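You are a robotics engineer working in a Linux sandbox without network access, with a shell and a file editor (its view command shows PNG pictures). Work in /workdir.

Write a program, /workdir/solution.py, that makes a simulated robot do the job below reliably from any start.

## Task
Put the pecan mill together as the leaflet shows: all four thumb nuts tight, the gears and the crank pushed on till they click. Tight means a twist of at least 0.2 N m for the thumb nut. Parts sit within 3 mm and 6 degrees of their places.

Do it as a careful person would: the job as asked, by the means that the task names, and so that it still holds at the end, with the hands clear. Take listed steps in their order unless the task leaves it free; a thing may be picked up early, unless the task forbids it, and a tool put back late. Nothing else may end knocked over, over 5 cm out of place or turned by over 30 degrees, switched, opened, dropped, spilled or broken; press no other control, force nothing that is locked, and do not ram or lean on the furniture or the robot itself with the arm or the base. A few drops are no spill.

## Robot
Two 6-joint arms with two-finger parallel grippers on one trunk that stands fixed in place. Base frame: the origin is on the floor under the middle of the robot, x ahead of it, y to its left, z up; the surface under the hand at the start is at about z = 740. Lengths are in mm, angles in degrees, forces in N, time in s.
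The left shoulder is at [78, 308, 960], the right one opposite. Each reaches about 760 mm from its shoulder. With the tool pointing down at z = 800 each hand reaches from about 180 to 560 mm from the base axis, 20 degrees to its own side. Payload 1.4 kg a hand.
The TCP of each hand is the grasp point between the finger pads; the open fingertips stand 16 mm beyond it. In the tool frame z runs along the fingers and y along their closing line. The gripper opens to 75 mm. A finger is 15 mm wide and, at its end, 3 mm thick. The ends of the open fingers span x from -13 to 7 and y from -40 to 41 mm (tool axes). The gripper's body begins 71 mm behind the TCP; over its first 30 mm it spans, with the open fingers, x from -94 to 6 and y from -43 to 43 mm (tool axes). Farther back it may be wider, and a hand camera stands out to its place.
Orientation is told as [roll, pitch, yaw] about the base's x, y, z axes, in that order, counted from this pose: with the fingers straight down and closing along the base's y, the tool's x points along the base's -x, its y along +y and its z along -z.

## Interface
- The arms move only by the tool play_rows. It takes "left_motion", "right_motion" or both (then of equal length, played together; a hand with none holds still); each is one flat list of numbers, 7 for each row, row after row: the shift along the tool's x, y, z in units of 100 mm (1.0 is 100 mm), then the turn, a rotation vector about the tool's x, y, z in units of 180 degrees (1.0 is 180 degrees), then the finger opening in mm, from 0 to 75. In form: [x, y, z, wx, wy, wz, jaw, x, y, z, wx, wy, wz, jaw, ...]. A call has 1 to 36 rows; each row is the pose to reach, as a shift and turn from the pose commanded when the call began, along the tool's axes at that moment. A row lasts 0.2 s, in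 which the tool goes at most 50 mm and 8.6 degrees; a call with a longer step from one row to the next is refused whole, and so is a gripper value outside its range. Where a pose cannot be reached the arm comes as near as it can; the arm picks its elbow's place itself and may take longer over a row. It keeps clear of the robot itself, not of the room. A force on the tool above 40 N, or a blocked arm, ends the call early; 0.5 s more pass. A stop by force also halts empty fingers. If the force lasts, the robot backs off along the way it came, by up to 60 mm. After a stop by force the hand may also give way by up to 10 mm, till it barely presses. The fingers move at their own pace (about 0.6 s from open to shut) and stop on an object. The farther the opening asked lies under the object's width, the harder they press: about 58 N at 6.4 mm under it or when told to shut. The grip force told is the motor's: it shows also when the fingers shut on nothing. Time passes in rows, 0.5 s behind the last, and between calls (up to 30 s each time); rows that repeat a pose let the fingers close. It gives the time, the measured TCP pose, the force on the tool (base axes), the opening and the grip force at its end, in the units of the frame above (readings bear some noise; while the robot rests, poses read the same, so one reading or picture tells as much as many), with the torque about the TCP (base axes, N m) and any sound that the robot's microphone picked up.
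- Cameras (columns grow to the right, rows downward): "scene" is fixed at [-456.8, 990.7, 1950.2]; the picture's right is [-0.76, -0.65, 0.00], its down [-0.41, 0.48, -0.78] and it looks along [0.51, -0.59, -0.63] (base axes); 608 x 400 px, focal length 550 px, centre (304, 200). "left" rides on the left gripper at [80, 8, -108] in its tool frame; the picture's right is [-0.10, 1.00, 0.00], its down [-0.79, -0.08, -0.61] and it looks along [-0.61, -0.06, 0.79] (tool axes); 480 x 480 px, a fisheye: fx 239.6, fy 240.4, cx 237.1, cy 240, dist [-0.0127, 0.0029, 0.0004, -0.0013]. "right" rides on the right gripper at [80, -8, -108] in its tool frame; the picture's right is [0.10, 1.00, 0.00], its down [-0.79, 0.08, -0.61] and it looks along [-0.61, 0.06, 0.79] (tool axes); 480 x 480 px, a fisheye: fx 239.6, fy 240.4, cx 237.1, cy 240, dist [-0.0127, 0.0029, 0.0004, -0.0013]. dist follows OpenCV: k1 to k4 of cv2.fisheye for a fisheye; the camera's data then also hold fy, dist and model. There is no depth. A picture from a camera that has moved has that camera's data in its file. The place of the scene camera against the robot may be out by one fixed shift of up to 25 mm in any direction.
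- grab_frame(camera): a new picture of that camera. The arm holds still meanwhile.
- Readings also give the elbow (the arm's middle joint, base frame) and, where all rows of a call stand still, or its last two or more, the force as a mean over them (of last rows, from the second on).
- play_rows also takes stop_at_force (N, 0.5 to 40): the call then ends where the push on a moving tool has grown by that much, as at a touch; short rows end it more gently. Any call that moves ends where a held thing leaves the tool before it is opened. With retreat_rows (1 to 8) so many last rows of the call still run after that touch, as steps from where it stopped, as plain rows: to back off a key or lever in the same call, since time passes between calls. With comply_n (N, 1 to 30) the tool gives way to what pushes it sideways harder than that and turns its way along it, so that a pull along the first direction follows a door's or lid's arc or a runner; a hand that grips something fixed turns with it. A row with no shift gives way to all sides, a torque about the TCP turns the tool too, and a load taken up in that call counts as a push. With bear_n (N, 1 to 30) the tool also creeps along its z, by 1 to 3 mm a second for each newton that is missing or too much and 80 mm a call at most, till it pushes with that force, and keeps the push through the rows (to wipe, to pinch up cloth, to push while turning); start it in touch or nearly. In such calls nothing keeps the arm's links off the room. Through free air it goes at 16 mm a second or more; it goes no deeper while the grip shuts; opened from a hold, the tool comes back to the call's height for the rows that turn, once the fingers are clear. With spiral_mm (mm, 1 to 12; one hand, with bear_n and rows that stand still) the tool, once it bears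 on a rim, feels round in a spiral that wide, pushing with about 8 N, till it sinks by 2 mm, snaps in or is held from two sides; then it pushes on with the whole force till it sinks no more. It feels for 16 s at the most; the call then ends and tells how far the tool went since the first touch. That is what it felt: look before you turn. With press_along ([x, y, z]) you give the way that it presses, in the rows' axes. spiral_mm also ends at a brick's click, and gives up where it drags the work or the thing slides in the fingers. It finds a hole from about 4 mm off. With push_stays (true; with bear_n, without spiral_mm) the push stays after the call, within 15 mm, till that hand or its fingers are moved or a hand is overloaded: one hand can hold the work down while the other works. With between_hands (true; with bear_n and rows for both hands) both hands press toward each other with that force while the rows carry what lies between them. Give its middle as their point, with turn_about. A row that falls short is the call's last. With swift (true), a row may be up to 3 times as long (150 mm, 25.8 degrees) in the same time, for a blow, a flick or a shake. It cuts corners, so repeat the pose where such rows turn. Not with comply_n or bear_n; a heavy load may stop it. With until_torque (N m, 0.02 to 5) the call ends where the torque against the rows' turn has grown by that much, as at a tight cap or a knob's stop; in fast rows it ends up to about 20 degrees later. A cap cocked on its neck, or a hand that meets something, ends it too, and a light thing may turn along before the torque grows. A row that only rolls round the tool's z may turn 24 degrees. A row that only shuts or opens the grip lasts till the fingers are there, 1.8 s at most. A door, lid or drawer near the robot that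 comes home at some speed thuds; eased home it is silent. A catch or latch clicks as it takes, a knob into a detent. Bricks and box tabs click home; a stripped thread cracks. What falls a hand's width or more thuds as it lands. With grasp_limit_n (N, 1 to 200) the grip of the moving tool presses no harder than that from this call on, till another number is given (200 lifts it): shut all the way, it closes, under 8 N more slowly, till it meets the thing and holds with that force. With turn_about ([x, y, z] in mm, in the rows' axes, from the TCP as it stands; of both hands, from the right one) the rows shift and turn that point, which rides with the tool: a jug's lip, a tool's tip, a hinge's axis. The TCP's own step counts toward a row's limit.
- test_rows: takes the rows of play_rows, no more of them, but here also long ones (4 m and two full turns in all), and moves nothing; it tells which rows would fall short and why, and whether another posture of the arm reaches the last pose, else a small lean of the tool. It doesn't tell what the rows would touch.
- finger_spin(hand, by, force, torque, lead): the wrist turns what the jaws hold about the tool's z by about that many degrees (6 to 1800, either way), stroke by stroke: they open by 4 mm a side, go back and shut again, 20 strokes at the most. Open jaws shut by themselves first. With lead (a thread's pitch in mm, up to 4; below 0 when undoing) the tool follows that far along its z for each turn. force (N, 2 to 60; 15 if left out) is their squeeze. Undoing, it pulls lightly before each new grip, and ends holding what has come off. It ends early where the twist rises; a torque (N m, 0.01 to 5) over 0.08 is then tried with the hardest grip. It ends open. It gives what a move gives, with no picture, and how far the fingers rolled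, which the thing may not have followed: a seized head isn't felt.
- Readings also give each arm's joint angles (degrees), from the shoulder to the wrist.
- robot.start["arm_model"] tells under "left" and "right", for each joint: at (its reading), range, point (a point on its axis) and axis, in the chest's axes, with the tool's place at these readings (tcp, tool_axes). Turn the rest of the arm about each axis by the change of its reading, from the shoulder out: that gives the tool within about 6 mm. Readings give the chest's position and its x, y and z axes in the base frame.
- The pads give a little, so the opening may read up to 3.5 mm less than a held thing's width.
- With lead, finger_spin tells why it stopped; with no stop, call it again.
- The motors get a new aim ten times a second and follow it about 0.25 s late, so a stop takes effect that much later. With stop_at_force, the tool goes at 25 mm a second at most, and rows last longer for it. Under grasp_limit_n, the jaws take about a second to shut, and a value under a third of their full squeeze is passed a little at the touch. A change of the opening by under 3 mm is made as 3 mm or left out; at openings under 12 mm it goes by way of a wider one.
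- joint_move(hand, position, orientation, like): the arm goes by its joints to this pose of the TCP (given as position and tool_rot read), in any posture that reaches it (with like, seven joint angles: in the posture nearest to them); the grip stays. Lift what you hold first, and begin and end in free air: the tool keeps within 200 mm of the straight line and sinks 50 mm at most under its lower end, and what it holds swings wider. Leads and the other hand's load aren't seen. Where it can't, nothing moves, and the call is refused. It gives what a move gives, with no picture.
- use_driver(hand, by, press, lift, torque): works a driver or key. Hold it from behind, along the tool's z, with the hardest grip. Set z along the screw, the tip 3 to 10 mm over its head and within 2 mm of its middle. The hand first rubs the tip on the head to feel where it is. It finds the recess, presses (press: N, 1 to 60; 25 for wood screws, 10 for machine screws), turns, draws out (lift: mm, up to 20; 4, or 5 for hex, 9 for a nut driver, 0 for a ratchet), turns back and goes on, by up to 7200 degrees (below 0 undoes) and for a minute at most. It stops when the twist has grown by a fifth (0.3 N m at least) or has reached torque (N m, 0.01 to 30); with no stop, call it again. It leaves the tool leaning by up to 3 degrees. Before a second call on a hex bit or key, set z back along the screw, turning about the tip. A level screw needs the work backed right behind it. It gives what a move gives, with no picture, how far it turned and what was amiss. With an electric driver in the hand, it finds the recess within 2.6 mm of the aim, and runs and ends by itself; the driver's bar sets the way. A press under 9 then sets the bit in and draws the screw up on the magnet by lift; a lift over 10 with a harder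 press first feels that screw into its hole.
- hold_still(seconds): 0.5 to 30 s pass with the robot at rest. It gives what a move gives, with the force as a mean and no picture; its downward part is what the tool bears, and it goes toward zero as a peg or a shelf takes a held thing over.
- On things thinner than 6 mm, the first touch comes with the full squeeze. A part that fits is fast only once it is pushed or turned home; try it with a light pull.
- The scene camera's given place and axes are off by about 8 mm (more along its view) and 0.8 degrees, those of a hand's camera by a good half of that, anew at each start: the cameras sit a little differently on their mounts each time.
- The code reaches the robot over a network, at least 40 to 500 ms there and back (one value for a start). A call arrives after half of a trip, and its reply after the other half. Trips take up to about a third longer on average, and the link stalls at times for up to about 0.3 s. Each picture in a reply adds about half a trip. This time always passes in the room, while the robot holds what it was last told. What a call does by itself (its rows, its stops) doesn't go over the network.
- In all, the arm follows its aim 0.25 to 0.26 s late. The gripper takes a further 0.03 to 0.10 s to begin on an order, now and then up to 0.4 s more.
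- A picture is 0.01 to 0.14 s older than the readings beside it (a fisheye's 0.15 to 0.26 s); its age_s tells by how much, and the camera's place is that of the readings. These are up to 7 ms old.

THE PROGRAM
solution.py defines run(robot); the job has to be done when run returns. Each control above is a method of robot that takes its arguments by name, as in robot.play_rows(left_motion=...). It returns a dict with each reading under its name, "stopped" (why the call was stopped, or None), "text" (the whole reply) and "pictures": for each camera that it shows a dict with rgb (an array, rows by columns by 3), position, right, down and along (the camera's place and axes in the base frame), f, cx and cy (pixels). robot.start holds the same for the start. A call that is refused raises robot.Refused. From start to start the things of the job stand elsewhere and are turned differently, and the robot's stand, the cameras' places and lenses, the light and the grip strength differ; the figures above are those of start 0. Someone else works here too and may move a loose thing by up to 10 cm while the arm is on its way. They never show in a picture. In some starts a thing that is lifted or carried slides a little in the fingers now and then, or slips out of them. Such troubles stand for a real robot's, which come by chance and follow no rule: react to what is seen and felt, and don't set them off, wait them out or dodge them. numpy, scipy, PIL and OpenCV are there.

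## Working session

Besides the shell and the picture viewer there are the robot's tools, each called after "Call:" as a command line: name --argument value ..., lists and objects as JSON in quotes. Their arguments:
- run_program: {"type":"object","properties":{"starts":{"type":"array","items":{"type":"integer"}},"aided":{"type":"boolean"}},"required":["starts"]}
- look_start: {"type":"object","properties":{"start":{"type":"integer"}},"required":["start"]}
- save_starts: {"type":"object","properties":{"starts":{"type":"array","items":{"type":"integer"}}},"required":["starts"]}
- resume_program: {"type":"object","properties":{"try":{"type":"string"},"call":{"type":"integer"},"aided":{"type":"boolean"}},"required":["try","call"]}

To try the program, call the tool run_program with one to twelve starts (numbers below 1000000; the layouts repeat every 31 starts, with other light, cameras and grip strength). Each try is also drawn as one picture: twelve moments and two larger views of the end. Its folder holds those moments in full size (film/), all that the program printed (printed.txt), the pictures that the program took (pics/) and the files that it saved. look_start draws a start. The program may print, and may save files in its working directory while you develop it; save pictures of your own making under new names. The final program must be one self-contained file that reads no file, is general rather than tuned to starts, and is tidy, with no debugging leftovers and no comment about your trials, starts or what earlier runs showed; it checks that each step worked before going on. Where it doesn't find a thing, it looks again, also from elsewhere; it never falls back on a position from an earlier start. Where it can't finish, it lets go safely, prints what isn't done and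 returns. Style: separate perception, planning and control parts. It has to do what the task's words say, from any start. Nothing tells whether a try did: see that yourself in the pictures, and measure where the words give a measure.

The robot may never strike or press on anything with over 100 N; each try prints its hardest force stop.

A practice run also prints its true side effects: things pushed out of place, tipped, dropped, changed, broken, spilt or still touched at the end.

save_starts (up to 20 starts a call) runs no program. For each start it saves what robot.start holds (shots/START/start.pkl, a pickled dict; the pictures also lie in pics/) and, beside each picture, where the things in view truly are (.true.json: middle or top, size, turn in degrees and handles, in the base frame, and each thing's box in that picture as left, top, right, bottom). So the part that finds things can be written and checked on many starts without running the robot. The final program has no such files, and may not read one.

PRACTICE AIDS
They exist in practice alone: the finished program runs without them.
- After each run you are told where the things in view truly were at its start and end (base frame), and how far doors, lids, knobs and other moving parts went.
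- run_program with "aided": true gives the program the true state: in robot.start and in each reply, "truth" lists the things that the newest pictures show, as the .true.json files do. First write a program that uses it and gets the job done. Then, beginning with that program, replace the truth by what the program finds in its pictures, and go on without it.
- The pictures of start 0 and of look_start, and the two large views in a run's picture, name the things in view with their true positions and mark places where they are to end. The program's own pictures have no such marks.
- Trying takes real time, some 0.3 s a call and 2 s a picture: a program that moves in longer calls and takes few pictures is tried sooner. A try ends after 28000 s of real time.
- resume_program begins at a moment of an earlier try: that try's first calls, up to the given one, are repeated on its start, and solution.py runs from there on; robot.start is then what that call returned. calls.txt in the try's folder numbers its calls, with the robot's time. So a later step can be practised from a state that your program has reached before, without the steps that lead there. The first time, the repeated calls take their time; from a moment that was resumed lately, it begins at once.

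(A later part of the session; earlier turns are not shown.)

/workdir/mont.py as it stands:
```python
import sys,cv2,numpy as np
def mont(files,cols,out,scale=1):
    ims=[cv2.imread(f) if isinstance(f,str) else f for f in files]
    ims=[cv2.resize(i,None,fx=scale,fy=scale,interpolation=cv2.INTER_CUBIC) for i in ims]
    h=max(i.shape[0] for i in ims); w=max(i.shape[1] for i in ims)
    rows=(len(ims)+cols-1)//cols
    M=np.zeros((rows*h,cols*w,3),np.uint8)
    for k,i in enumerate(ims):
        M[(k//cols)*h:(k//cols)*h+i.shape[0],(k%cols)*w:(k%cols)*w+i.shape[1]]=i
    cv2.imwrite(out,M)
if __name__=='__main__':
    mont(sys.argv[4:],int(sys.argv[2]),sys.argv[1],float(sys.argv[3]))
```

```bash
cd /workdir; cat src/45_kit.py src/50_planning.py src/60_control.py
```

```text
# ---------------------------------------------------------------- planning: how parts are held and where they go

Grip = namedtuple("Grip", "tool width cost")
SPINS = np.array([spin(Z, a) for a in range(0, 360, 15)])
FINGER_PADS = ((-3, 0, 0), (-1, 0, 8))


def pinches(spot, closing, width, pads=FINGER_PADS, cost=0.0, either_way=True):
    """Grips with the pads on a spot of a part, closing along an axis, the fingers coming from all round it."""
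    y = unit(closing)
    x = unit(np.cross(y, Z if abs(y[2]) < 0.9 else X))
    base = pose(spot, np.c_[x, y, np.cross(x, y)])
    return [Grip(base @ spin(Z, flip) @ spin(Y, angle) @ shift(*np.negative(pad)), width, cost + pad[2] / 16)
            for flip in ((0, 180) if either_way else (0,)) for angle in range(0, 360, 10) for pad in pads]


class Kind:
    """A kind of part: its shape, the turns that leave it alike, and the grips that it allows."""

    def __init__(self, name, pieces, turns, grips, pitch=2.0):
        self.name, self.shape, self.turns = name, Shape(pieces, pitch), np.array(turns)
        skin = Shape(pieces, 7.0).outline(1e4 * unit((1, 2, 3)))[0]
        self.balls = np.c_[skin, np.full(len(skin), 1.5)]
        self.grips = [g for g in grips if self.shape.depth(apply(g.tool, hand_balls(g.width + 6)[:, :3]))
                      .__sub__(hand_balls(g.width + 6)[:, 3]).min() > 0.3]


@lru_cache(maxsize=None)
def hand_balls(jaw):
    """Balls (x, y, z, radius; tool axes) that fill the fingers, the gripper's body and its camera."""
    balls = []
    sections = np.array(FINGER[::-1])
    for z in (14, 11, 7, 3, -1, -5, -10, -15, -21, -28, -36, -46, -58):
        back, front, thick = [np.interp(z, sections[:, 0], sections[:, k]) for k in (1, 2, 3)]
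        for x in np.linspace(back + thick / 2, front - thick / 2, 5):
            balls += [(x, side * (jaw + thick) / 2, z, thick / 2) for side in SIGNS]
    balls += [(x, y, -82, 13) for x in (-82, -56, -30, -5) for y in (-32, -11, 11, 32)]
    balls += [(-44, 0, z, 33) for z in (-110, -135, -166)] + [(x, 0, -110, 8) for x in (5, 20, 35, 50, 65)]
    return np.array(balls + [(80, y, -108, 19) for y in (-8, 8)])


def bearing_kind(name, height, notched_on_top):
    grips = [g for x, cost in ((0, 0), (-8, 0.3), (8, 0.3), (-28, 2), (28, 2))
             for g in pinches((x, 0, height - 7), Y, 10, ((-3, 0, 7), (-3, 0, 0)), cost, either_way=False)]
    return Kind(name, bearing_pieces(height, notched_on_top), SPINS[::12], grips)


def roller_kind(name, crank_end):
    ends = [Grip(pose((dx, 0, 24), np.diag([-1, 1, -1])) @ spin(Z, flip), 65, 0) for flip, dx in ((0, 0), (180, 0))]
    grips = ends + pinches((0, -64, 0), X, 8, cost=2, either_way=False) + pinches((0, 0, 0), X, 36, cost=1, either_way=False)
    return Kind(name, roller_pieces(crank_end), [spin(Y, a) for a in range(0, 360, 10)], grips)


def hopper_grips():
    wall = pinches((0, -35.5, 48), (0, 0.984, 0.179), 3.2, ((-3, 0, 2),))
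    return wall + [g._replace(tool=spin(Z, 90) @ g.tool) for g in wall]


BOX = Kind("catch box", box_pieces(), SPINS[:1], pinches((0, -54, 21), X, 15)
           + [g for i in SIGNS for g in pinches((i * 33.9, -26, 32), X, 3.2, ((-3, 0, 3),), 1)], 3.0)
WHITE, BLUE = bearing_kind("white bearing", 25, True), bearing_kind("blue bearing", 34.5, False)
BLACK_ROLLER, SILVER_ROLLER = roller_kind("black roller", False), roller_kind("silver roller", True)
HOPPER = Kind("hopper", hopper_pieces(), SPINS[::12], hopper_grips(), 3.0)
NUT = Kind("thumb nut", nut_pieces(), SPINS, pinches((0, 0, 11), Y, 26, ((-2, 0, 6), (-1, 0, 9)), either_way=False))
BLACK_GEAR, BRASS_GEAR = [Kind(name, gear_pieces(), SPINS, pinches((0, 0, 16), Y, 20, ((-1, 0, 9), (0, 0, 11)), either_way=False))
                          for name in ("black gear", "brass gear")]
CRANK = Kind("crank", crank_pieces(), SPINS[:1], pinches((0, 0, 11), Y, 21, ((-1, 0, 8), (1, 0, 10), (-4, 0, 8))))
GUARD = Kind("finger guard", guard_pieces(), SPINS[::6],
             [g for a in (0, 30, 60) for g in pinches((0, 0, 37), turn(Z, a) @ Y, 13.6, either_way=False)])
LID = Kind("hopper lid", lid_pieces(), SPINS[::6],
           [g for a in (0, 30, 60) for g in pinches((0, 0, 31), turn(Z, a) @ Y, 24, either_way=False)])

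# A seat: the part's kind, its place in the mill's axes, and the way that it comes from, up to where it is free.
Seat = namedtuple("Seat", "kind place lead")
BOX_SEAT = Seat(BOX, shift(0, -23, FLOOR), -95 * Y)
WHITE_SEATS = [Seat(WHITE, shift(0, y, SILL), 68 * Z) for y in (SLOT_Y, -SLOT_Y)]
ROLLER_SEATS = [Seat(BLACK_ROLLER, shift(-AXLE_X, 0, AXLE_Z), 45 * Z), Seat(SILVER_ROLLER, shift(AXLE_X, 0, AXLE_Z), 45 * Z)]
BLUE_SEATS = [Seat(BLUE, shift(0, y, AXLE_Z), 43 * Z) for y in (SLOT_Y, -SLOT_Y)]
HOPPER_SEAT = Seat(HOPPER, shift(z=TOP), 28 * Z)
NUT_SEATS = [Seat(NUT, shift(x, y, TOP + PLATE), 24 * Z) for x, y in STUDS]
GEAR_SEATS = [Seat(BLACK_GEAR, shift(-AXLE_X, -55, AXLE_Z) @ LEVEL, -26 * Y),
              Seat(BRASS_GEAR, shift(AXLE_X, -55, AXLE_Z) @ LEVEL, -43 * Y)]
CRANK_SEAT = Seat(CRANK, shift(AXLE_X, -75, AXLE_Z) @ LEVEL, -24 * Y)
GUARD_SEAT = Seat(GUARD, shift(z=TOP + PLATE), 65 * Z)
LID_SEAT = Seat(LID, shift(z=TOP + 51), 20 * Z)
# ---------------------------------------------------------------- planning: clearances, grips and routes

ROBOT = Shape([Piece(box((-90, 155), (-440, 440), (825, 895)).corners), Piece(box((-75, 5), (-40, 40), (890, 1700)).corners)])


def carried(poses, balls):
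    """The balls at each of the poses."""
    centres = balls[:, :3] @ poses[..., :3, :3].swapaxes(-1, -2) + poses[..., None, :3, 3]
    return np.concatenate([centres, np.broadcast_to(balls[:, 3:], centres.shape[:-1] + (1,))], axis=-1)


def arm_balls(side, joints):
    """Balls along the forearm and the wrist."""
    shares = np.array([[0, 1, 0, 0], [0, 0.75, 0.25, 0], [0, 0.5, 0.5, 0], [0, 0.25, 0.75, 0], [0, 0, 1, 0], [0, 0, 0.5, 0.5]])
    centres = shares @ chain(side, joints)[0]
    return np.concatenate([centres, np.full(centres.shape[:-1] + (1,), 48.0)], axis=-1)


def clearance(balls, obstacles, enough=30.0, floor=TABLE):
    """For each set of balls its least distance from the bench top and the obstacles (shapes with their places)."""
    least = np.minimum(enough, (balls[..., 2] - balls[..., 3]).min(axis=-1) - floor)
    for shape, place in obstacles:
        local = apply(inv(place), balls[..., :3])
        outside = np.maximum(shape.corners.min(0) - local, local - shape.corners.max(0)).max(axis=-1)
        near = (outside - balls[..., 3] < least[:, None]) & (least[:, None] > -3)
        if near.any():
            room = np.full(near.shape, enough)
            room[near] = shape.depth(local[near]) - balls[..., 3][near]
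            least = np.minimum(least, room.min(axis=-1))
    return least


def strain(arm, ways, jaw, obstacles, least=1.0):
    """How awkward each way (a row of tool poses) is for an arm: infinite where it cannot be gone."""
    joints = arm.joints(ways)
    room = leeway(joints).min(axis=-1) - np.where(np.ptp(joints, axis=-2).max(axis=-1) > 70, 99, 0)
    free = np.where(room > 2, 30.0, -99.0)
    for k in range(ways.shape[1]):
        left = np.flatnonzero(free > least)
        balls = np.concatenate([carried(ways[left, k], hand_balls(jaw)), arm_balls(arm.side, joints[left, k])], axis=1)
        free[left] = np.minimum(free[left], clearance(balls, obstacles))
    return np.where(free > least, 8 / np.maximum(room, 1) + 4 / np.maximum(free - least + 1.5, 1), np.inf)


def shifted(tools, steps):
    """Each tool pose moved by each of the steps (base axes)."""
    return np.array([shift(*step) for step in steps]) @ tools[:, None]


def backed(tools, distances):
    """Each tool pose drawn back along its fingers by each of the distances."""
    return tools[:, None] @ np.array([shift(z=-d) for d in distances])


def route(arm, start, goal, balls, obstacles):
    """Joint waypoints from start to goal that keep a hand's balls clear, or None."""
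    def room(joints):
        tools = arm.tool(joints)
        return clearance(np.concatenate([carried(tools, balls), arm_balls(arm.side, joints)], axis=1), obstacles)

    def passable(way, wanted):
        steps = np.vstack([np.linspace(a, b, int(abs(b - a).max() / 2) + 2) for a, b in zip(way, way[1:])])
        needs = np.min([end + 1.5 * abs(steps - joints).max(axis=1) - 2 for end, joints in zip(ends, (start, goal))], axis=0)
        return np.all(room(steps) >= np.minimum(needs, wanted))

    ends = room(np.array([start, goal]))
    lift = np.array([0, -1.0, 0, 0, 0, 0])
    ways = [[start, start + a * lift, goal + b * lift, goal] for a in (0, 8, 18, 32) for b in (0, 8, 18, 32)]
    chance = np.random.default_rng(0)
    for _ in range(120):
        detours = [end + 15 * lift + chance.normal(0, 14, 6) for end in (start, goal)]
        ways.append([start, *np.clip(detours, LIMITS[:, 0] + 3, LIMITS[:, 1] - 3), goal])
    ways = [way for way in ways if min(leeway(way[1]), leeway(way[2])) >= min(2, leeway(start), leeway(goal))]
    ways.sort(key=lambda way: np.linalg.norm(np.diff(way, axis=0), axis=1).sum())
    for wanted in (25, 12):
        for way in ways:
            if passable(way, wanted):
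                return [b for a, b in zip(way, way[1:]) if abs(b - a).max() > 0] or [goal]
    return None
# ---------------------------------------------------------------- control

STIFFNESS = np.array([80.0, 80.0, 80.0, 10.0, 10.0, 10.0])  # N m a radian
SHAKE = np.array([0.45, 1.0, -1.0, 1.0, 0.8, 0.8])  # degrees that free the joints from their friction
OPEN = 75.0


class Hand:
    """One arm's link to the robot. Poses are true ones; `aim` is what the soft joints were last told."""

    def __init__(self, robot, name):
        self.robot, self.name, self.arm = robot, name, Arm(SIDES[name])
        self.side, self.reply, self.jaw = self.arm.side, robot.start, OPEN
        self.aim, self.goal, self.bias = self.joints, self.joints, np.zeros(6)
        self.told_mount = inv(self.read_pose) @ View(robot.start["pictures"][name]).told
        self.arm.mount = self.told_mount

    def read(self, what):
        return np.array(self.reply[f"{self.name}_{what}"], float)

    @property
    def read_pose(self):
        rotation = Rotation.from_euler("xyz", self.read("tool_rot"), degrees=True).as_matrix()
        return pose(self.read("position"), rotation * (-1, 1, -1))

    @property
    def joints(self):
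        told = np.delete(self.read("joint angles"), 2)
        return told + np.clip(np.nan_to_num(solve(self.side, self.read_pose) - told), -0.05, 0.05)

    @property
    def tool(self):
        return self.arm.tool(self.joints)

    @property
    def width(self):
        return float(self.read("grip_width"))

    def rows(self, aims, jaws):
        here = inv(chain(self.side, self.aim)[1])
        steps = [pose_step(here @ tool) for tool in chain(self.side, np.array(aims))[1]]
        return np.c_[np.array(steps) / (100, 100, 100, 180, 180, 180), jaws].ravel().tolist()

    def fine_steps(self, aims, millimetres=45.0, degrees=8.0):
        """The same way through joint space in steps that a row can take."""
        fine, last = [], self.aim
        for aim in aims:
            for count in range(1, 200):
                way = last + np.linspace(0, 1, count + 1)[:, None] * (aim - last)
                tools = chain(self.side, way)[1]
                far, wide = np.max([gap(a, b) for a, b in zip(tools, tools[1:])], axis=0)
                if far < millimetres and wide < degrees:
                    break
            fine += list(way[1:])
            last = aim
        return fine

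    def play(self, aims, jaw=None, **options):
        """Runs through joint aims, one a row; False if the robot stopped on the way."""
        self.jaw = self.jaw if jaw is None else float(np.clip(jaw, 0, OPEN))
        aims = self.fine_steps(np.clip(aims, LIMITS[:, 0], LIMITS[:, 1]))
        for k in range(0, len(aims), 36):
            part = aims[k:k + 36]
            motion = {f"{self.name}_motion": self.rows(part, [self.jaw] * len(part))}
            self.reply, self.aim = self.robot.play_rows(**motion, **options), part[-1]
            if self.reply["stopped"] or "out of reach" in self.reply["text"]:
                self.aim = self.goal = self.joints
                return False
        return True

    def travel(self, waypoints, jaw=None):
        """Goes through joint waypoints, slowing down at the end."""
        way = self.fine_steps(np.array(waypoints) + self.bias, 35, 7)
        before = way[-2] if len(way) > 1 else self.aim
        self.goal = np.array(waypoints[-1])
        return self.play(way[:-1] + [before + (way[-1] - before) * s for s in (0.6, 0.9, 1.0)], jaw)

    def settle(self, tool=None, rounds=2):
        """Shakes the joints ever less about the goal, so that friction leaves them on it."""
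        self.goal = self.goal if tool is None else self.arm.joints(tool)
        shakes = np.repeat([1.3, -1.1, 0.9, -0.7, 0.5, -0.3], 2)
        for _ in range(rounds):
            if not self.play([self.goal + self.bias + SHAKE * s for s in (*shakes, 0, 0)]):
                return False
            miss = self.goal - self.joints
            self.bias = self.bias + 0.8 * miss
            if gap(self.arm.tool(self.goal), self.tool)[0] < 1.0:
                break
        return True

    def give(self, joints, force):
        """How far the joints must be told beyond their place to push with a force (N, base axes)."""
        return np.degrees(jacobian(self.side, joints)[:3].T @ force / STIFFNESS)

    def glide(self, tool, pace=4.0, shake=0.7, force=(0, 0, 0), jaw=None):
        """Moves the tool straight to a pose, so many mm a row, with a tremble against the joints' friction."""
        start = self.arm.tool(self.goal)
        far, wide = gap(start, tool)
        count = int(max(far / pace, 2 * wide / pace)) + 1
        way = self.arm.joints(np.array([blend(start, tool, s) for s in np.linspace(0, 1, count + 1)[1:]]))
        push = self.give(way[-1], np.array(force, float))
        aims = [q + self.bias + push + shake * SHAKE * (-1) ** k for k, q in enumerate([*way, way[-1], way[-1]])]
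        self.goal = way[-1]
        return self.play(aims + [way[-1] + self.bias + push], jaw)

    def grip(self, jaw, **options):
        return self.play([self.aim] * 2, jaw, **options)

    def look(self):
        view = View(self.robot.grab_frame(camera=self.name)["pictures"][self.name])
        view.joints = solve(self.side, view.told @ inv(self.told_mount))
        view.hand = (hand_shape(round(self.width)), inv(self.arm.mount), 1.5)
        return view
```

```bash
cd /workdir; cat dev/x.py dev/y.py dev/e6.py dev/lib.py
```

```text
# helpers for experiments (appended after src)
import pickle,time
np.set_printoptions(precision=2,suppress=True,linewidth=200)
def R_(roll,pitch,yaw): return Rotation.from_euler('xyz',[roll,pitch,yaw],degrees=True).as_matrix()*(-1,1,-1)
def redness(v):
    r,g,b=np.moveaxis(v.rgb,2,0); return np.clip(((r-g)/(r+g+12)-0.25)*10,-1,1).astype(np.float32)
def lookpose(target,dist,pitch,yaw,roll=0,off=18):
    R=R_(roll,pitch,yaw); d=R@np.array([-np.sin(np.radians(off)),0,np.cos(np.radians(off))])
    return pose(np.array(target)-d*dist-R@np.array([80,0,-108.]),R)
def mountfit(hand,pic):
    v=View(pic); g=inv(hand.told_mount); f=fit_shape(v,hand_shape(75),g,camera_doubt(g,3.5,.3),reaches=(14,10,6,3,2)); hand.arm.mount=inv(f.place); return f.score
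def seemill(cal,hand,screens=(),v=None,learn=True):
    v=v or hand.look(); g,d=cal.expect(hand.arm,v.joints); sc=[v.hand,*screens]
    ev=redness(v); ev[cv2.dilate(silhouette(v,*v.hand[:2]),np.ones((3,3)))>0]=0
    best=fit_shape(v,FRAME,g,d*4,sc,reaches=(8,5,3,2,2))
    if best.score<.55:
      for roll in (0,-4,4):
        p,_=slide_onto(v,FRAME,pose(rotation=turn(g[:3,3],roll))@g,ev,50)
        f=fit_shape(v,FRAME,g,d*4,sc,reaches=(12,8,5,3,2,2),start=p)
        if f.score>best.score: best=f
    print('mill',hand.name,round(best.score,2),best.count,pose_step(inv(g)@best.place))
    if learn and best.score>.45: cal.learn(hand.arm,v.joints,best)
    return v,hand.arm.tool(v.joints)@hand.arm.mount@best.place
def odd(h): return [l for l in h.reply['text'].split('\n') if not l.startswith(('left_','right_','time','chest')) and 'joints allow' not in l]
def rep(h,tag=''):
    print(tag,h.name,h.reply['time'],'off',h.tool[:3,3]-h.arm.tool(h.goal)[:3,3],'dq',h.aim-h.joints,'F',h.reply.get(h.name+'_mean force',h.read('force')),h.read('wrist_torque'),'w',h.width,h.read('gripper_force'),*odd(h))
def goto(h,T,jaw=None):
    q=h.arm.joints(T); assert leeway(q)>1,q
    if not h.travel([q],jaw): rep(h,'STOP')
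def truth(robot,name=None):
    t=robot.grab_frame(camera='scene')['truth']; t=t['things'] if isinstance(t,dict) else t
    return [x for x in t if name is None or name in x['name']]
def setup(robot,W):
    L,R=Hand(robot,'left'),Hand(robot,'right'); cal=Calibration([L.arm,R.arm]); cal.reset_mill(W,1,.5)
    for h in (L,R): print(mountfit(h,robot.start['pictures'][h.name])); h.park=h.arm.joints(pose((250,480*h.side,1000),R_(0,0,30*h.side))); h.travel([h.park])
    for h in (L,R):
        for dist,pitch,yaw,roll in ((330,-35,40,0),(270,-10,0,15),(270,-15,85,-10),(250,-25,35,0)):
            T=lookpose(W[:3,3]+(0,0,90),dist,pitch,-yaw*h.side,roll*h.side)
            if leeway(h.arm.joints(T))>3: goto(h,T); h.play([h.aim]); seemill(cal,h)
        h.travel([h.park]); print(h.arm.errors)
    return L,R,cal
KINDS={k.name:k for k in (BOX,WHITE,BLUE,BLACK_ROLLER,SILVER_ROLLER,HOPPER,NUT,BLACK_GEAR,BRASS_GEAR,CRANK,GUARD,LID)}
class Part:
    def __init__(s,kind,place): s.kind,s.place,s.seat=kind,place,None
def from_truth(t):
    k=KINDS[t['name']]; x,y,z=t['centre']; P=flat_pose(x,y,t['yaw'],t['foot_top_z'][0])
    if 'roller' in k.name: P=flat_pose(x,y,t['yaw'],z)@shift(0,10 if k is BLACK_ROLLER else 18.5,0)
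    if k is CRANK: P=flat_pose(x,y,t['yaw'],750.6)@spin(Y,90)@shift(0,29.3,-23)
    return Part(k,P)
PICS=[]
def note(v,items,tag):
    im=cv2.resize(np.clip(v.rgb[:,:,::-1]*1.2,0,255).astype(np.uint8),None,fx=2,fy=2,interpolation=cv2.INTER_CUBIC)
    for k,it in enumerate(items):
        p,t=visible_edges(v,it[0],it[1],it[2] if len(it)>2 else ())
        for u,w in (v.project(apply(it[1],p))+.5)*2-.5: cv2.circle(im,(int(u*8),int(w*8)),5,[(0,255,0),(255,255,0),(255,0,255)][k%3],-1,cv2.LINE_AA,3)
    cv2.putText(im,tag,(5,25),0,.8,(255,255,255),2); cv2.imwrite(f'n{len(PICS):03d}.jpg',im); PICS.append(tag)
class X_:
    def __init__(s,robot,W,L,R,cal,parts): s.robot,s.L,s.R,s.cal,s.parts=robot,L,R,cal,parts
    def obs(s,*without):
        return [(ROBOT,np.eye(4)),(FRAME,s.cal.mill)]+[(p.kind.shape,s.cal.mill@p.seat.place if p.seat else p.place) for p in s.parts if p not in without and (p.place is not None or p.seat)]
    def go(s,h,T,jaw=None,held=None):
        jaw=h.jaw if jaw is None else jaw; balls=hand_balls(round(max(jaw,h.width)))
        if held: balls=np.vstack([balls,carried(inv(held.grip),held.kind.balls)])
        w=route(h.arm,h.goal,h.arm.joints(T) if T.shape==(4,4) else T,balls,s.obs(held)); assert w is not None
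        if not h.travel(w,jaw): rep(h,'STOP')
    def plan(s,part,seat,hands=None,ok=lambda g:True,pref=lambda T:0):
        k=part.kind; best=(np.inf,); obs=s.obs(part); W=s.cal.mill; gt=SPINS if k is CRANK else k.turns
        for h in hands or (s.L,s.R):
            for w in {g.width for g in k.grips}:
                G=[g for g in k.grips if g.width==w and ok(g)]
                if not G: continue
                tools=np.array([g.tool for g in G])
                P=(part.place@k.turns[None]@tools[:,None]).reshape(-1,4,4)
                a=strain(h.arm,np.concatenate([backed(P,(0,15,35,55)),shifted(P,[40*Z])],1),min(75,w+14),obs).reshape(len(G),-1)
                Q=(W@seat.place@gt[None]@tools[:,None]).reshape(-1,4,4); Q[~np.repeat(np.isfinite(a.min(1)),len(gt)),2,3]=3000
                b=(strain(h.arm,np.concatenate([shifted(Q,[W[:3,:3]@seat.lead*f for f in (0,.15,.3,.6,1)]),backed(Q,(20,50))],1),min(75,w+5),obs)+[pref(T) for T in Q]).reshape(len(G),-1)
                c=a.min(1)+b.min(1)+[g.cost for g in G]; j=c.argmin()
                if c[j]<best[0]: best=(c[j],h,G[j]._replace(tool=k.turns[a[j].argmin()]@G[j].tool),seat.place@gt[b[j].argmin()]@inv(k.turns[a[j].argmin()]))
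        assert np.isfinite(best[0]),k.name
        print('plan',k.name,round(best[0],2),best[1].name,best[2].width,'z',(part.place@best[2].tool)[:3,2],'->',(W@best[3]@best[2].tool)[:3,2]); return best[1:]
    def see(s,h,part,v=None):
        v=v or h.look(); cam=h.arm.tool(v.joints)@h.arm.mount; g=inv(cam)@part.place; A=adjoint(pose(rotation=part.place[:3,:3].T))
        sc=[v.hand,(FRAME,inv(cam)@s.cal.mill,1)]
        f=fit_shape(v,part.kind.shape,g,A@spread(4,4,.5,.3,.3,4)@A.T+camera_doubt(g,1,.25),sc)
        print('see',part.kind.name,round(f.score,2),f.count,pose_step(inv(g)@f.place)); note(v,[(part.kind.shape,f.place,sc)],'see'); part.place=cam@f.place; return f
    def inhand(s,h,part,v=None,wide=1):
        v=v or h.look(); g=inv(part.grip@h.arm.mount); A=adjoint(part.grip)
        f=fit_shape(v,part.kind.shape,g,A@spread(2,.4,2,1.5,4,1.5)@A.T*wide,[v.hand]); old=part.grip
        part.grip=inv(h.arm.mount@f.place); print('inhand',round(f.score,2),f.count,pose_step(inv(old)@part.grip)); return v,f
    def pick(s,h,part,g,lift=50):
        jaw=min(75,g.width+14); s.go(h,part.place@g.tool@shift(z=-55),jaw); h.settle(rounds=1); s.see(h,part)
        h.glide(part.place@g.tool@shift(z=-12),8); h.settle(rounds=1); s.see(h,part); h.glide(part.place@g.tool,3); rep(h,'at'); part.grip=inv(part.place)@h.tool; part.grip=part.grip@shift(y=-inv(part.grip)[1,:]@np.r_[g.tool[:3,3],1]*-1)
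        h.grip(0); rep(h,'grip'); h.glide(shift(z=lift)@h.arm.tool(h.goal),6); h.settle(); h.play([h.aim]*4); rep(h,'lifted'); part.place=None
        v,f=s.inhand(h,part); note(v,[(part.kind.shape,f.place,[v.hand])],'held')
    def servo(s,h,part,target,n=2):
        for k in range(n):
            v=h.look(); sc=[(part.kind.shape,inv(part.grip@h.arm.mount),2)]+[(p.kind.shape,inv(h.arm.tool(v.joints)@h.arm.mount)@s.cal.mill@p.seat.place,1) for p in s.parts if p.seat]
            _,W=seemill(s.cal,h,sc,v); _,f=s.inhand(h,part,v); T=W@target@part.grip; cam=h.arm.tool(v.joints)@h.arm.mount
            note(v,[(part.kind.shape,f.place,[v.hand]),(FRAME,inv(cam)@W,[v.hand]+sc)],'servo'); e=pose_step(inv(target)@inv(W)@h.tool@inv(part.grip)); print('err',e)
            h.glide(T,3); h.settle()
        return W
    def where(s,h,part,W,goal,tag=''): print('  part',tag,pose_step(inv(goal)@inv(W)@h.tool@inv(part.grip)),end=' '); rep(h)
    def release(s,h,part,seat,w):
        h.grip(min(75,w+7)); h.bias*=0; part.seat=seat; h.glide(h.arm.tool(h.goal)@shift(z=-55),5); note(h.look(),[],'after')
        W=s.cal.mill
        for t in truth(s.robot,part.kind.name): print('  truth',apply(inv(W),t['centre']),t['yaw'],t['tilt'],t['foot_top_z'])
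    def put(s,part,seat,pace=3,force=3,**kw):
        h,g,goal=s.plan(part,seat,**kw); o=s.L if h is s.R else s.R; s.go(o,o.park); s.pick(h,part,g); hover=shift(*seat.lead)@goal
        s.go(h,s.cal.mill@hover@part.grip,held=part); h.settle(); W=s.servo(h,part,hover); s.where(h,part,W,goal,'hover')
        for f in (.75,.5,.25,0):
            h.glide(W@shift(*seat.lead*f)@goal@part.grip,pace); s.where(h,part,W,goal,f)
        h.glide(W@goal@part.grip,force=-force*W[:3,:3]@unit(seat.lead)); s.where(h,part,W,goal,'push'); note(h.look(),[],'in'); h.glide(h.tool)
        s.release(h,part,seat,g.width)
    def get(s,name,k=0): return [p for p in s.parts if p.kind.name==name][k]
def begin(robot):
    tr=robot.start['truth']; tr=tr['things'] if isinstance(tr,dict) else tr; f=[t for t in tr if 'frame' in t['name']][0]; W=flat_pose(*f['centre'][:2],f['yaw'],740)@shift(0,6,0)
    L,R,cal=setup(robot,W); return X_(robot,W,L,R,cal,[from_truth(t) for t in tr if t['name'] in KINDS])
def save(x):
    pickle.dump(dict(cal=(x.cal.state,x.cal.doubt),hands=[(h.aim,h.goal,h.bias,h.jaw,h.arm.mount,h.told_mount,h.park) for h in(x.L,x.R)],parts=[(p.kind.name,p.place,None if p.seat is None else p.seat[1:],getattr(p,'grip',None)) for p in x.parts]),open('state.pkl','wb'))
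def restore(robot,run):
    import glob; d=pickle.load(open(glob.glob(f'/workdir/runs/{run}*/state.pkl')[0],'rb')); H=[]
    for n,v in zip(('left','right'),d['hands']):
        h=object.__new__(Hand); h.robot,h.name,h.arm,h.side=robot,n,Arm(SIDES[n]),SIDES[n]; h.reply=robot.hold_still(seconds=.5); h.aim,h.goal,h.bias,h.jaw,h.arm.mount,h.told_mount,h.park=v; H.append(h)
    cal=Calibration([h.arm for h in H]); cal.state,cal.doubt=d['cal']
    for h in H: h.arm.errors=cal._errors(h.arm,cal.state).copy()
    parts=[]
    for n,pl,se,gr in d['parts']: p=Part(KINDS[n],pl); p.seat=se and Seat(p.kind,*se); p.grip=gr; parts.append(p)
    return X_(robot,None,*H,cal,parts)
def run(robot):
    x=begin(robot)
    x.put(x.get('white bearing',0),WHITE_SEATS[0]); x.put(x.get('white bearing',1),WHITE_SEATS[1]); save(x)
import glob,pickle,json,sys,time
sys.path[:0]=['/workdir/dev','/workdir']
for _f in sorted(glob.glob('/workdir/src/*.py')):
    exec(compile(open(_f).read(),_f,'exec'),globals())
from mont import mont
def draw(view,items,s=3,crop=None,raw=None,gain=1,label=None,pad=20):
    """items: (shape,place[,screens])"""
    im=np.clip((view.rgb if raw is None else raw.astype(np.float32))[:,:,::-1]*gain,0,255).astype(np.uint8)
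    im=cv2.resize(im,None,fx=s,fy=s,interpolation=cv2.INTER_CUBIC); allp=[]
    cols=[(0,255,0),(255,255,0),(255,0,255),(0,255,255),(255,128,0)]
    for k,it in enumerate(items):
        p,t=visible_edges(view,it[0],it[1],it[2] if len(it)>2 else ())
        px=(view.project(apply(it[1],p))+.5)*s-.5; allp.append(px)
        for u,v in px: cv2.circle(im,(int(round(u*8)),int(round(v*8))),6,cols[k%5],-1,cv2.LINE_AA,3)
    if crop=='auto':
        a=np.vstack(allp)
        if len(a): lo=np.maximum(a.min(0)-pad*s,0).astype(int); hi=(a.max(0)+pad*s).astype(int); im=im[lo[1]:hi[1],lo[0]:hi[0]]
    elif crop: im=im[int(crop[1]*s):int(crop[3]*s),int(crop[0]*s):int(crop[2]*s)]
    im=np.ascontiguousarray(im)
    if label: cv2.putText(im,label,(4,16),0,.5,(255,255,255),3); cv2.putText(im,label,(4,16),0,.5,(0,0,0),1)
    return im
def fitto(im,w,h):
    k=min(w/im.shape[1],h/im.shape[0]); return cv2.resize(im,None,fx=k,fy=k,interpolation=cv2.INTER_AREA if k<1 else cv2.INTER_CUBIC)
def load(run,name='log.pkl'): return pickle.load(open(glob.glob(f'/workdir/runs/{run}*')[0]+'/'+name,'rb'))
np.set_printoptions(precision=2,suppress=True,linewidth=160)
def dims(build,P,views,places,free,doubt=None,rounds=(4,3,2,2),screens=None,sig=2.0,guesses=None,verbose=True):
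    """Joint fit of model dimensions and per-view places."""
    P=dict(P); P0=dict(P); places=list(places); guesses=guesses or list(places); doubt=spread(20,20,20,5,5,5) if doubt is None else doubt
    n=len(free); m=len(views)
    for reach in rounds:
        S=Shape(build(P)); pert=[]
        for k in free:
            Q=dict(P); Q[k]+=0.01; pcs=build(Q); pert.append((np.vstack([p.edges for p in pcs]),np.vstack([p.limbs for p in pcs])))
        data=[]
        for i,v in enumerate(views):
            eye=inv(places[i])[:3,3]; pts,tg=S.outline(eye); dp=[]
            for E_,L_ in pert:
                T=object.__new__(Shape); T.limbs=L_ if L_.shape==S.limbs.shape else S.limbs; E_=E_ if E_.shape==S.edges.shape else S.edges
                T.points=E_[S.index,0]+(E_[S.index,1]-E_[S.index,0])*S.share[:,None]; T.tangents=S.tangents
                q=T.outline(eye)[0]; dp.append((q-pts)/0.01 if q.shape==pts.shape else 0*pts)
            keep=v.covers(v.project(apply(places[i],pts)))&~S.hides(pts,eye)&(abs(np.sum(unit(pts-eye)*tg,1))<.97)
            for sc,at,mg in (screens[i] if screens else ()):
                keep&=~sc.hides(apply(inv(at)@places[i],pts),inv(at)[:3,3],mg)
            px,nr,rt=edge_geometry(v,places[i],pts[keep],tg[keep]); off,w=find_edges(v,px,nr,reach)
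            J=np.zeros((keep.sum(),n+6*m)); J[:,n+6*i:n+6*i+6]=rt
            for k in range(n): J[:,k]=np.sum(rt[:,:3]*dp[k][keep],1)
            data.append((J,off,w))
        J,off,w=[np.vstack(x) for x in zip(*data)]
        pr=np.zeros((n+6*m,)*2); dr=np.zeros(n+6*m); pr[:n,:n]=np.eye(n)/sig**2; dr[:n]=[P[k]-P0[k] for k in free]
        for i in range(m):
            s=slice(n+6*i,n+6*i+6); pr[s,s]=np.linalg.inv(doubt if np.ndim(doubt)==2 else doubt[i]); dr[s]=pose_step(inv(guesses[i])@places[i])
        st=np.zeros(n+6*m)
        for width in np.geomspace(.5*reach,.6,8):
            ms=off-(J@st)[:,None]; vo=w*np.exp(-.5*(ms/width)**2); vo/=vo.sum(1,keepdims=True)+.2
            H=J.T@(J*vo.sum(1)[:,None])/width**2*.3
            st+=np.linalg.solve(H+pr,J.T@(vo*ms).sum(1)/width**2*.3-pr@(dr+st))
        for k,name in enumerate(free): P[name]+=st[k]
        places=[places[i]@step_pose(st[n+6*i:n+6*i+6]) for i in range(m)]
    sd=np.sqrt(np.diag(np.linalg.inv(H+pr)))
    if verbose: print(' '.join(f'{k}={P[k]:.2f}({sd[i]:.2f})' for i,k in enumerate(free)),' rms',np.sqrt((vo*ms**2).sum()/vo.sum()).round(2))
    return P,places
```

View /workdir/start0/pics/000_scene.png

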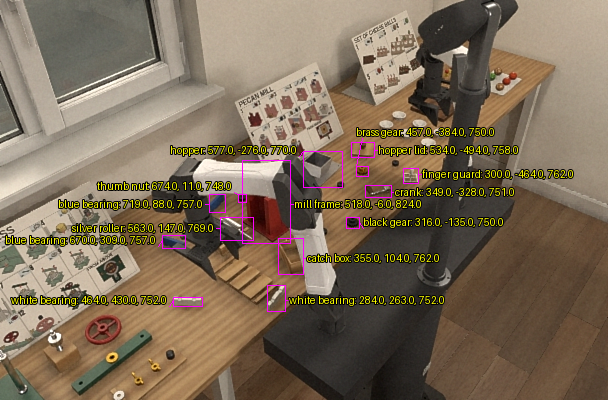

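```bash
cd /workdir; ls runs/012_start28 runs/012_start28/film; cat mont.py; tail -60 runs/012_start28/printed.txt; ls shots/28 shots/28/pics; cat shots/28/pics/*scene*.true.json | head -c 3000
```

```text
runs/012_start28:
calls.txt
film
film.png
n000.jpg
n001.jpg
n002.jpg
n003.jpg
n004.jpg
n005.jpg
n006.jpg
n007.jpg
n008.jpg
n009.jpg
n010.jpg
n011.jpg
n012.jpg
n013.jpg
pics
printed.txt
solution.py
state.pkl

runs/012_start28/film:
00_0s.png
01_20s.png
02_33s.png
03_55s.png
04_67s.png
05_85s.png
06_100s.png
07_117s.png
08_131s.png
09_156s.png
10_176s.png
11_187s.png
import sys,cv2,numpy as np
def mont(files,cols,out,scale=1):
    ims=[cv2.imread(f) if isinstance(f,str) else f for f in files]
    ims=[cv2.resize(i,None,fx=scale,fy=scale,interpolation=cv2.INTER_CUBIC) for i in ims]
    h=max(i.shape[0] for i in ims); w=max(i.shape[1] for i in ims)
    rows=(len(ims)+cols-1)//cols
    M=np.zeros((rows*h,cols*w,3),np.uint8)
    for k,i in enumerate(ims):
        M[(k//cols)*h:(k//cols)*h+i.shape[0],(k%cols)*w:(k%cols)*w+i.shape[1]]=i
    cv2.imwrite(out,M)
if __name__=='__main__':
    mont(sys.argv[4:],int(sys.argv[2]),sys.argv[1],float(sys.argv[3]))
0.8962175764000034
0.8945054670989603
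mill left 0.68 1020 [10.07  2.92  7.19  1.63  0.02 -2.  ]
mill left 0.72 1084 [-1.54  0.53 -1.42 -0.1   0.    0.05]
[-0.84  0.01 -1.52  0.79  0.06  1.61  0.21  1.45 -0.12  0.08  0.04  0.02  0.04 -0.03]
mill right 0.68 1059 [ 0.56 -6.83 -5.6  -1.89  0.25 -0.21]
mill right 0.68 1078 [-0.86  0.25  1.95  0.15 -0.2  -0.05]
[ 0.54 -1.17 -0.83 -1.22  0.96 -0.67  0.3   1.42  0.41  0.09 -0.11  0.03 -0.08 -0.02]
plan white bearing 3.75 left 10 z [ 0.31  0.39 -0.87] -> [-0.   -0.5  -0.87]
see white bearing 0.89 155 [-4.55 -5.01  0.65 -0.22  0.44 -0.15]
see white bearing 0.74 201 [-2.18 -0.9  -0.84  0.15  0.41  0.02]
at left 50.4 off [-0.08 -0.6   2.56] dq [-0.08  0.28 -0.14 -0.29  0.11 -0.18] F [-0.9 -0.6  0. ] [ 0.   -0.02  0.  ] w 24.1 0.2
grip left 51.7 off [-0.13 -0.34  2.54] dq [-0.04  0.28 -0.14 -0.29  0.11 -0.18] F [-0.41, 0.17, 0.09] [ 0.01 -0.02 -0.01] w 9.1 58.0
lifted left 59.7 off [-0.36  0.25  0.81] dq [ 0.02  0.12 -0.38  0.25  0.11  0.12] F [-0.88, 0.29, -0.37] [-0.01 -0.01  0.01] w 9.1 58.1
inhand 0.69 118 [ 0.14 -0.37 -1.73  0.1   0.73 -0.22]
mill left 0.71 629 [-0.02  0.07  0.29  0.22  0.01  0.08]
inhand 0.66 101 [-0.66 -0.34 -0.39 -0.37  1.07  0.63]
err [ -0.42  -1.51 -11.38   1.34   0.76   0.41]
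mill left 0.7 643 [-0.51  0.36  0.03  0.28  0.05  0.09]
inhand 0.71 122 [-0.13  0.12 -2.21  0.08 -4.95 -0.25]
err [ 1.3   0.08  0.56 -0.27 -4.71 -0.31]
  part hover [-0.33 -1.55 74.99 -0.54  0.31 -0.09]  left 92.0 off [ 1.25 -0.19  6.99] dq [ 0.05 -0.05  0.38 -0.51  0.    0.01] F [-0.3  0.7 -1.7] [-0.04 -0.01  0.  ] w 8.9 58.1
  part 0.75 [ 0.09  0.11 47.92  0.24 -0.11 -0.04]  left 94.5 off [ 0.02  0.03 -3.08] dq [ 0.04 -0.4   0.07 -0.24  0.02  0.03] F [ 0.2 -0.8  0. ] [-0.03  0.03 -0.01] w 8.9 57.8
  part 0.5 [-0.07 -0.   44.09 -0.6   0.41  0.18]  left 97.0 off [-0.34  0.13 10.08] dq [ 0.04  1.16 -0.01 -0.61  0.01 -0.23] F [ 0.  -0.8  3.1] [0.17 0.01 0.07] w 8.9 57.3
  part 0.25 [-0.54 -0.61 42.56 -1.19  1.27  0.6 ]  left 99.6 off [-0.08  0.08 25.53] dq [ 0.18  2.71  0.38 -1.39  0.38 -0.71] F [-0.6  0.4  6.1] [ 0.3   0.11 -0.03] w 8.9 58.2
  part 0 [-2.04  0.42  4.73 -0.23  0.81 -0.13]  left 102.2 off [-0.57 -1.63  4.72] dq [ 0.04  0.72 -0.49  0.11  0.61 -0.08] F [ 1.1 -0.5 -0.5] [-0.04  0.05 -0.03] w 8.9 57.6
  part push [-0.36  0.64  1.96 -0.02  0.21  0.16]  left 103.8 off [-0.66 -0.26  1.96] dq [ 0.02  1.5   0.31  0.86  0.88 -0.23] F [-1.8  1.1  3.5] [ 0.12  0.05 -0.02] w 8.9 57.7
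  truth [  0.23  42.12 102.  ] 89.0 0 [830.0, 855.0]
  truth [-259.96 -181.99   18.  ] -90.0 0 [746.0, 771.0]
plan white bearing 1.97 left 10 z [ 0.   -0.34 -0.94] -> [-0.   -0.34 -0.94]
see white bearing 0.95 204 [ 1.55 -1.34 -0.82 -0.09 -0.38  0.17]
see white bearing 0.9 160 [ 0.78  2.21  0.63  0.35 -0.26  0.02]
at left 129.5 off [3.92 1.74 2.96] dq [ 0.23  0.64  0.3  -0.33 -0.15 -0.13] F [-0.6 -0.2  3.7] [0.04 0.08 0.  ] w 23.9 0.1
grip left 130.8 off [1.71 1.39 2.84] dq [ 0.13  0.6   0.32 -0.83 -0.12 -0.23] F [-0.28, 0.51, 4.52] [ 0.01 -0.02  0.  ] w 9.3 58.2
lifted left 138.8 off [ 0.44  0.59 -0.43] dq [ 0.13 -0.21  0.02 -0.09  0.18  0.13] F [0.45, 0.05, -0.65] [ 0.01 -0.02 -0.01] w 9.3 58.3
inhand 0.86 91 [-0.57 -0.19  1.25  0.55 -1.09 -0.47]
mill left 0.72 663 [ 1.09 -0.27  0.08  0.07 -0.28  0.14]
inhand 0.87 101 [-0.3  -0.16  0.04  0.44  0.81  0.27]
err [-0.72  1.42  0.21  0.38 -0.65  0.22]
mill left 0.72 679 [ 0.42  0.07  0.04  0.07 -0.16  0.17]
inhand 0.91 107 [-1.19 -0.02 -2.92 -0.03  0.12 -0.05]
err [-0.48 -0.85 -2.98 -0.18 -0.11 -0.14]
  part hover [ 0.53  1.54 69.88  0.46 -0.22  0.06]  left 168.5 off [ 1.3  -0.43  1.86] dq [-0.02 -0.04 -0.26  0.29 -0.14  0.08] F [-0.7  0.4 -0.6] [-0.02 -0.02  0.01] w 9.1 58.2
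  part 0.75 [ 0.6   0.82 54.26  0.2  -0.43  0.01]  left 171.0 off [ 0.71 -0.38  3.22] dq [ 0.08  0.22 -0.08  0.15  0.12  0.12] F [ 1.7 -0.6  0.6] [ 0.    0.   -0.01] w 9.1 58.3
  part 0.5 [ 0.79  0.12 36.76  0.1  -0.33  0.08]  left 173.6 off [ 0.06 -0.62  2.73] dq [-0.01  0.2  -0.14  0.14  0.07 -0.03] F [ 0.7  0.9 -0.3] [ 0.04 -0.01  0.  ] w 9.1 57.4
  part 0.25 [ 0.54  1.1  22.05  0.19 -0.53  0.01]  left 176.1 off [ 1.   -0.27  5.  ] dq [ 0.15  0.38  0.06 -0.1   0.22  0.17] F [0.1 1.  0.5] [-0.02  0.02  0.01] w 9.1 58.3
  part 0 [ 1.05  0.9   4.13  0.3  -0.55  0.04]  left 178.6 off [ 0.74 -0.78  4.08] dq [ 0.05  0.46 -0.3   0.31  0.13  0.05] F [ 0.7 -1.8  0.2] [ 0.02  0.05 -0.02] w 9.1 58.0
  part push [ 0.3  -0.6   0.11 -0.1  -0.06  0.06]  left 180.0 off [-0.56 -0.27  0.1 ] dq [-0.05  0.91  0.28  0.78  0.17 -0.02] F [ 1.1 -1.4  1.8] [-0.06 -0.01  0.03] w 9.1 57.9
  truth [  0.31  42.21 102.  ] 89.0 0 [830.0, 855.0]
  truth [  0.02 -45.8  102.  ] -91.0 0 [830.0, 855.0]
shots/28:
pics
start.pkl

shots/28/pics:
000_left.json
000_left.png
000_left.true.json
000_right.json
000_right.png
000_right.true.json
000_scene.json
000_scene.png
000_scene.true.json
{"time_s": 0.0, "things": [{"name": "mill frame", "centre": [454.0, 3.0, 824.0], "size": [202.0, 142.0, 169.0], "yaw": -91.0, "tilt": 0, "foot_top_z": [740.0, 909.0], "box": [277, 74, 357, 180]}, {"name": "catch box", "centre": [273.0, 127.0, 762.0], "size": [71.0, 116.0, 44.0], "yaw": 6.0, "tilt": 0, "foot_top_z": [740.0, 784.0], "box": [210, 108, 251, 149]}, {"name": "white bearing", "centre": [465.0, 313.0, 752.0], "size": [78.0, 10.0, 25.0], "yaw": -129.0, "tilt": 0, "foot_top_z": [740.0, 765.0]}, {"name": "blue bearing", "centre": [269.0, 410.0, 757.0], "size": [78.0, 10.0, 34.0], "yaw": 76.0, "tilt": 0, "foot_top_z":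 [740.0, 775.0], "box": [200, 67, 206, 88]}, {"name": "white bearing", "centre": [280.0, 265.0, 758.0], "size": [78.0, 10.0, 25.0], "yaw": -90.0, "tilt": 0, "foot_top_z": [746.0, 771.0], "box": [214, 90, 226, 112]}, {"name": "blue bearing", "centre": [607.0, -29.0, 757.0], "size": [78.0, 10.0, 34.0], "yaw": 135.0, "tilt": 0, "foot_top_z": [740.0, 775.0], "box": [358, 124, 389, 143]}, {"name": "black roller", "centre": [471.0, 215.0, 769.0], "size": [36.0, 36.0, 126.0], "yaw": -90.0, "tilt": 90, "foot_top_z": [748.0, 789.0]}, {"name": "silver roller", "centre": [463.0, 147.0, 769.0], "size": [36.0, 36.0, 143.0], "yaw": -90.0, "tilt": 90, "foot_top_z": [748.0, 789.0]}, {"name": "hopper", "centre": [455.0, -232.0, 770.0], "size": [176.0, 106.0, 60.0], "yaw": -91.0, "tilt": 0, "foot_top_z": [740.0, 800.0], "box": [321, 176, 398, 247]}, {"name": "finger guard", "centre": [237.0, -489.0, 762.0], "size": [50.0, 50.0, 45.0], "yaw": 124.0, "tilt": 0, "foot_top_z": [740.0, 785.0], "box": [299, 329, 337, 367]}, {"name": "hopper lid", "centre": [390.0, -427.0, 758.0], "size": [82.0, 82.0, 36.0], "yaw": 43.0, "tilt": 0, "foot_top_z": [740.0, 776.0], "box": [349, 264, 402, 313]}, {"name": "black gear", "centre": [254.0, -117.0, 750.0], "size": [39.0, 39.0, 20.0], "yaw": 52.0, "tilt": 0, "foot_top_z": [740.0, 760.0], "box": [248, 192, 267, 209]}, {"name": "brass gear", "centre": [236.0, -236.0, 750.0], "size": [39.0, 39.0, 20.0], "yaw": 139.0, "tilt": 0, "foot_top_z": [740.0, 760.0], "box": [258, 232, 278, 251]}, {"name": "crank", "centre": [263.0, -364.0, 751.0], "size": [22.0, 79.0, 46.0], "yaw": 158.0, "tilt": 85, "foot_top_z": [736.0, 767.0], "box": [283, 265, 313, 306]}, {"name": "thumb nut", "centre": [352.0, 1.0, 748.0], "size": [27.0, 27.0, 17.0], "yaw": 179.0, "tilt": 0, "foot_top_z":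 [740.0, 757.0], "box": [273, 150, 283, 160]}, {"name": "thumb nut", "centre": [271.0, -6.0, 748.0], "size": [27.0, 27.0, 17.0], "yaw": -37.0, "tilt": 0, "foot_top_z": [740.0, 757.0], "box": [243, 160, 254, 171]}]}
```

```bash
cd /workdir; python3 mont.py v/a.jpg 4 0.5 runs/012_start28/n00{0,1,2,3,4,5,6,7}.jpg runs/012_start28/n01{0,1,2,3}.jpg
```

```text
(no output)
```

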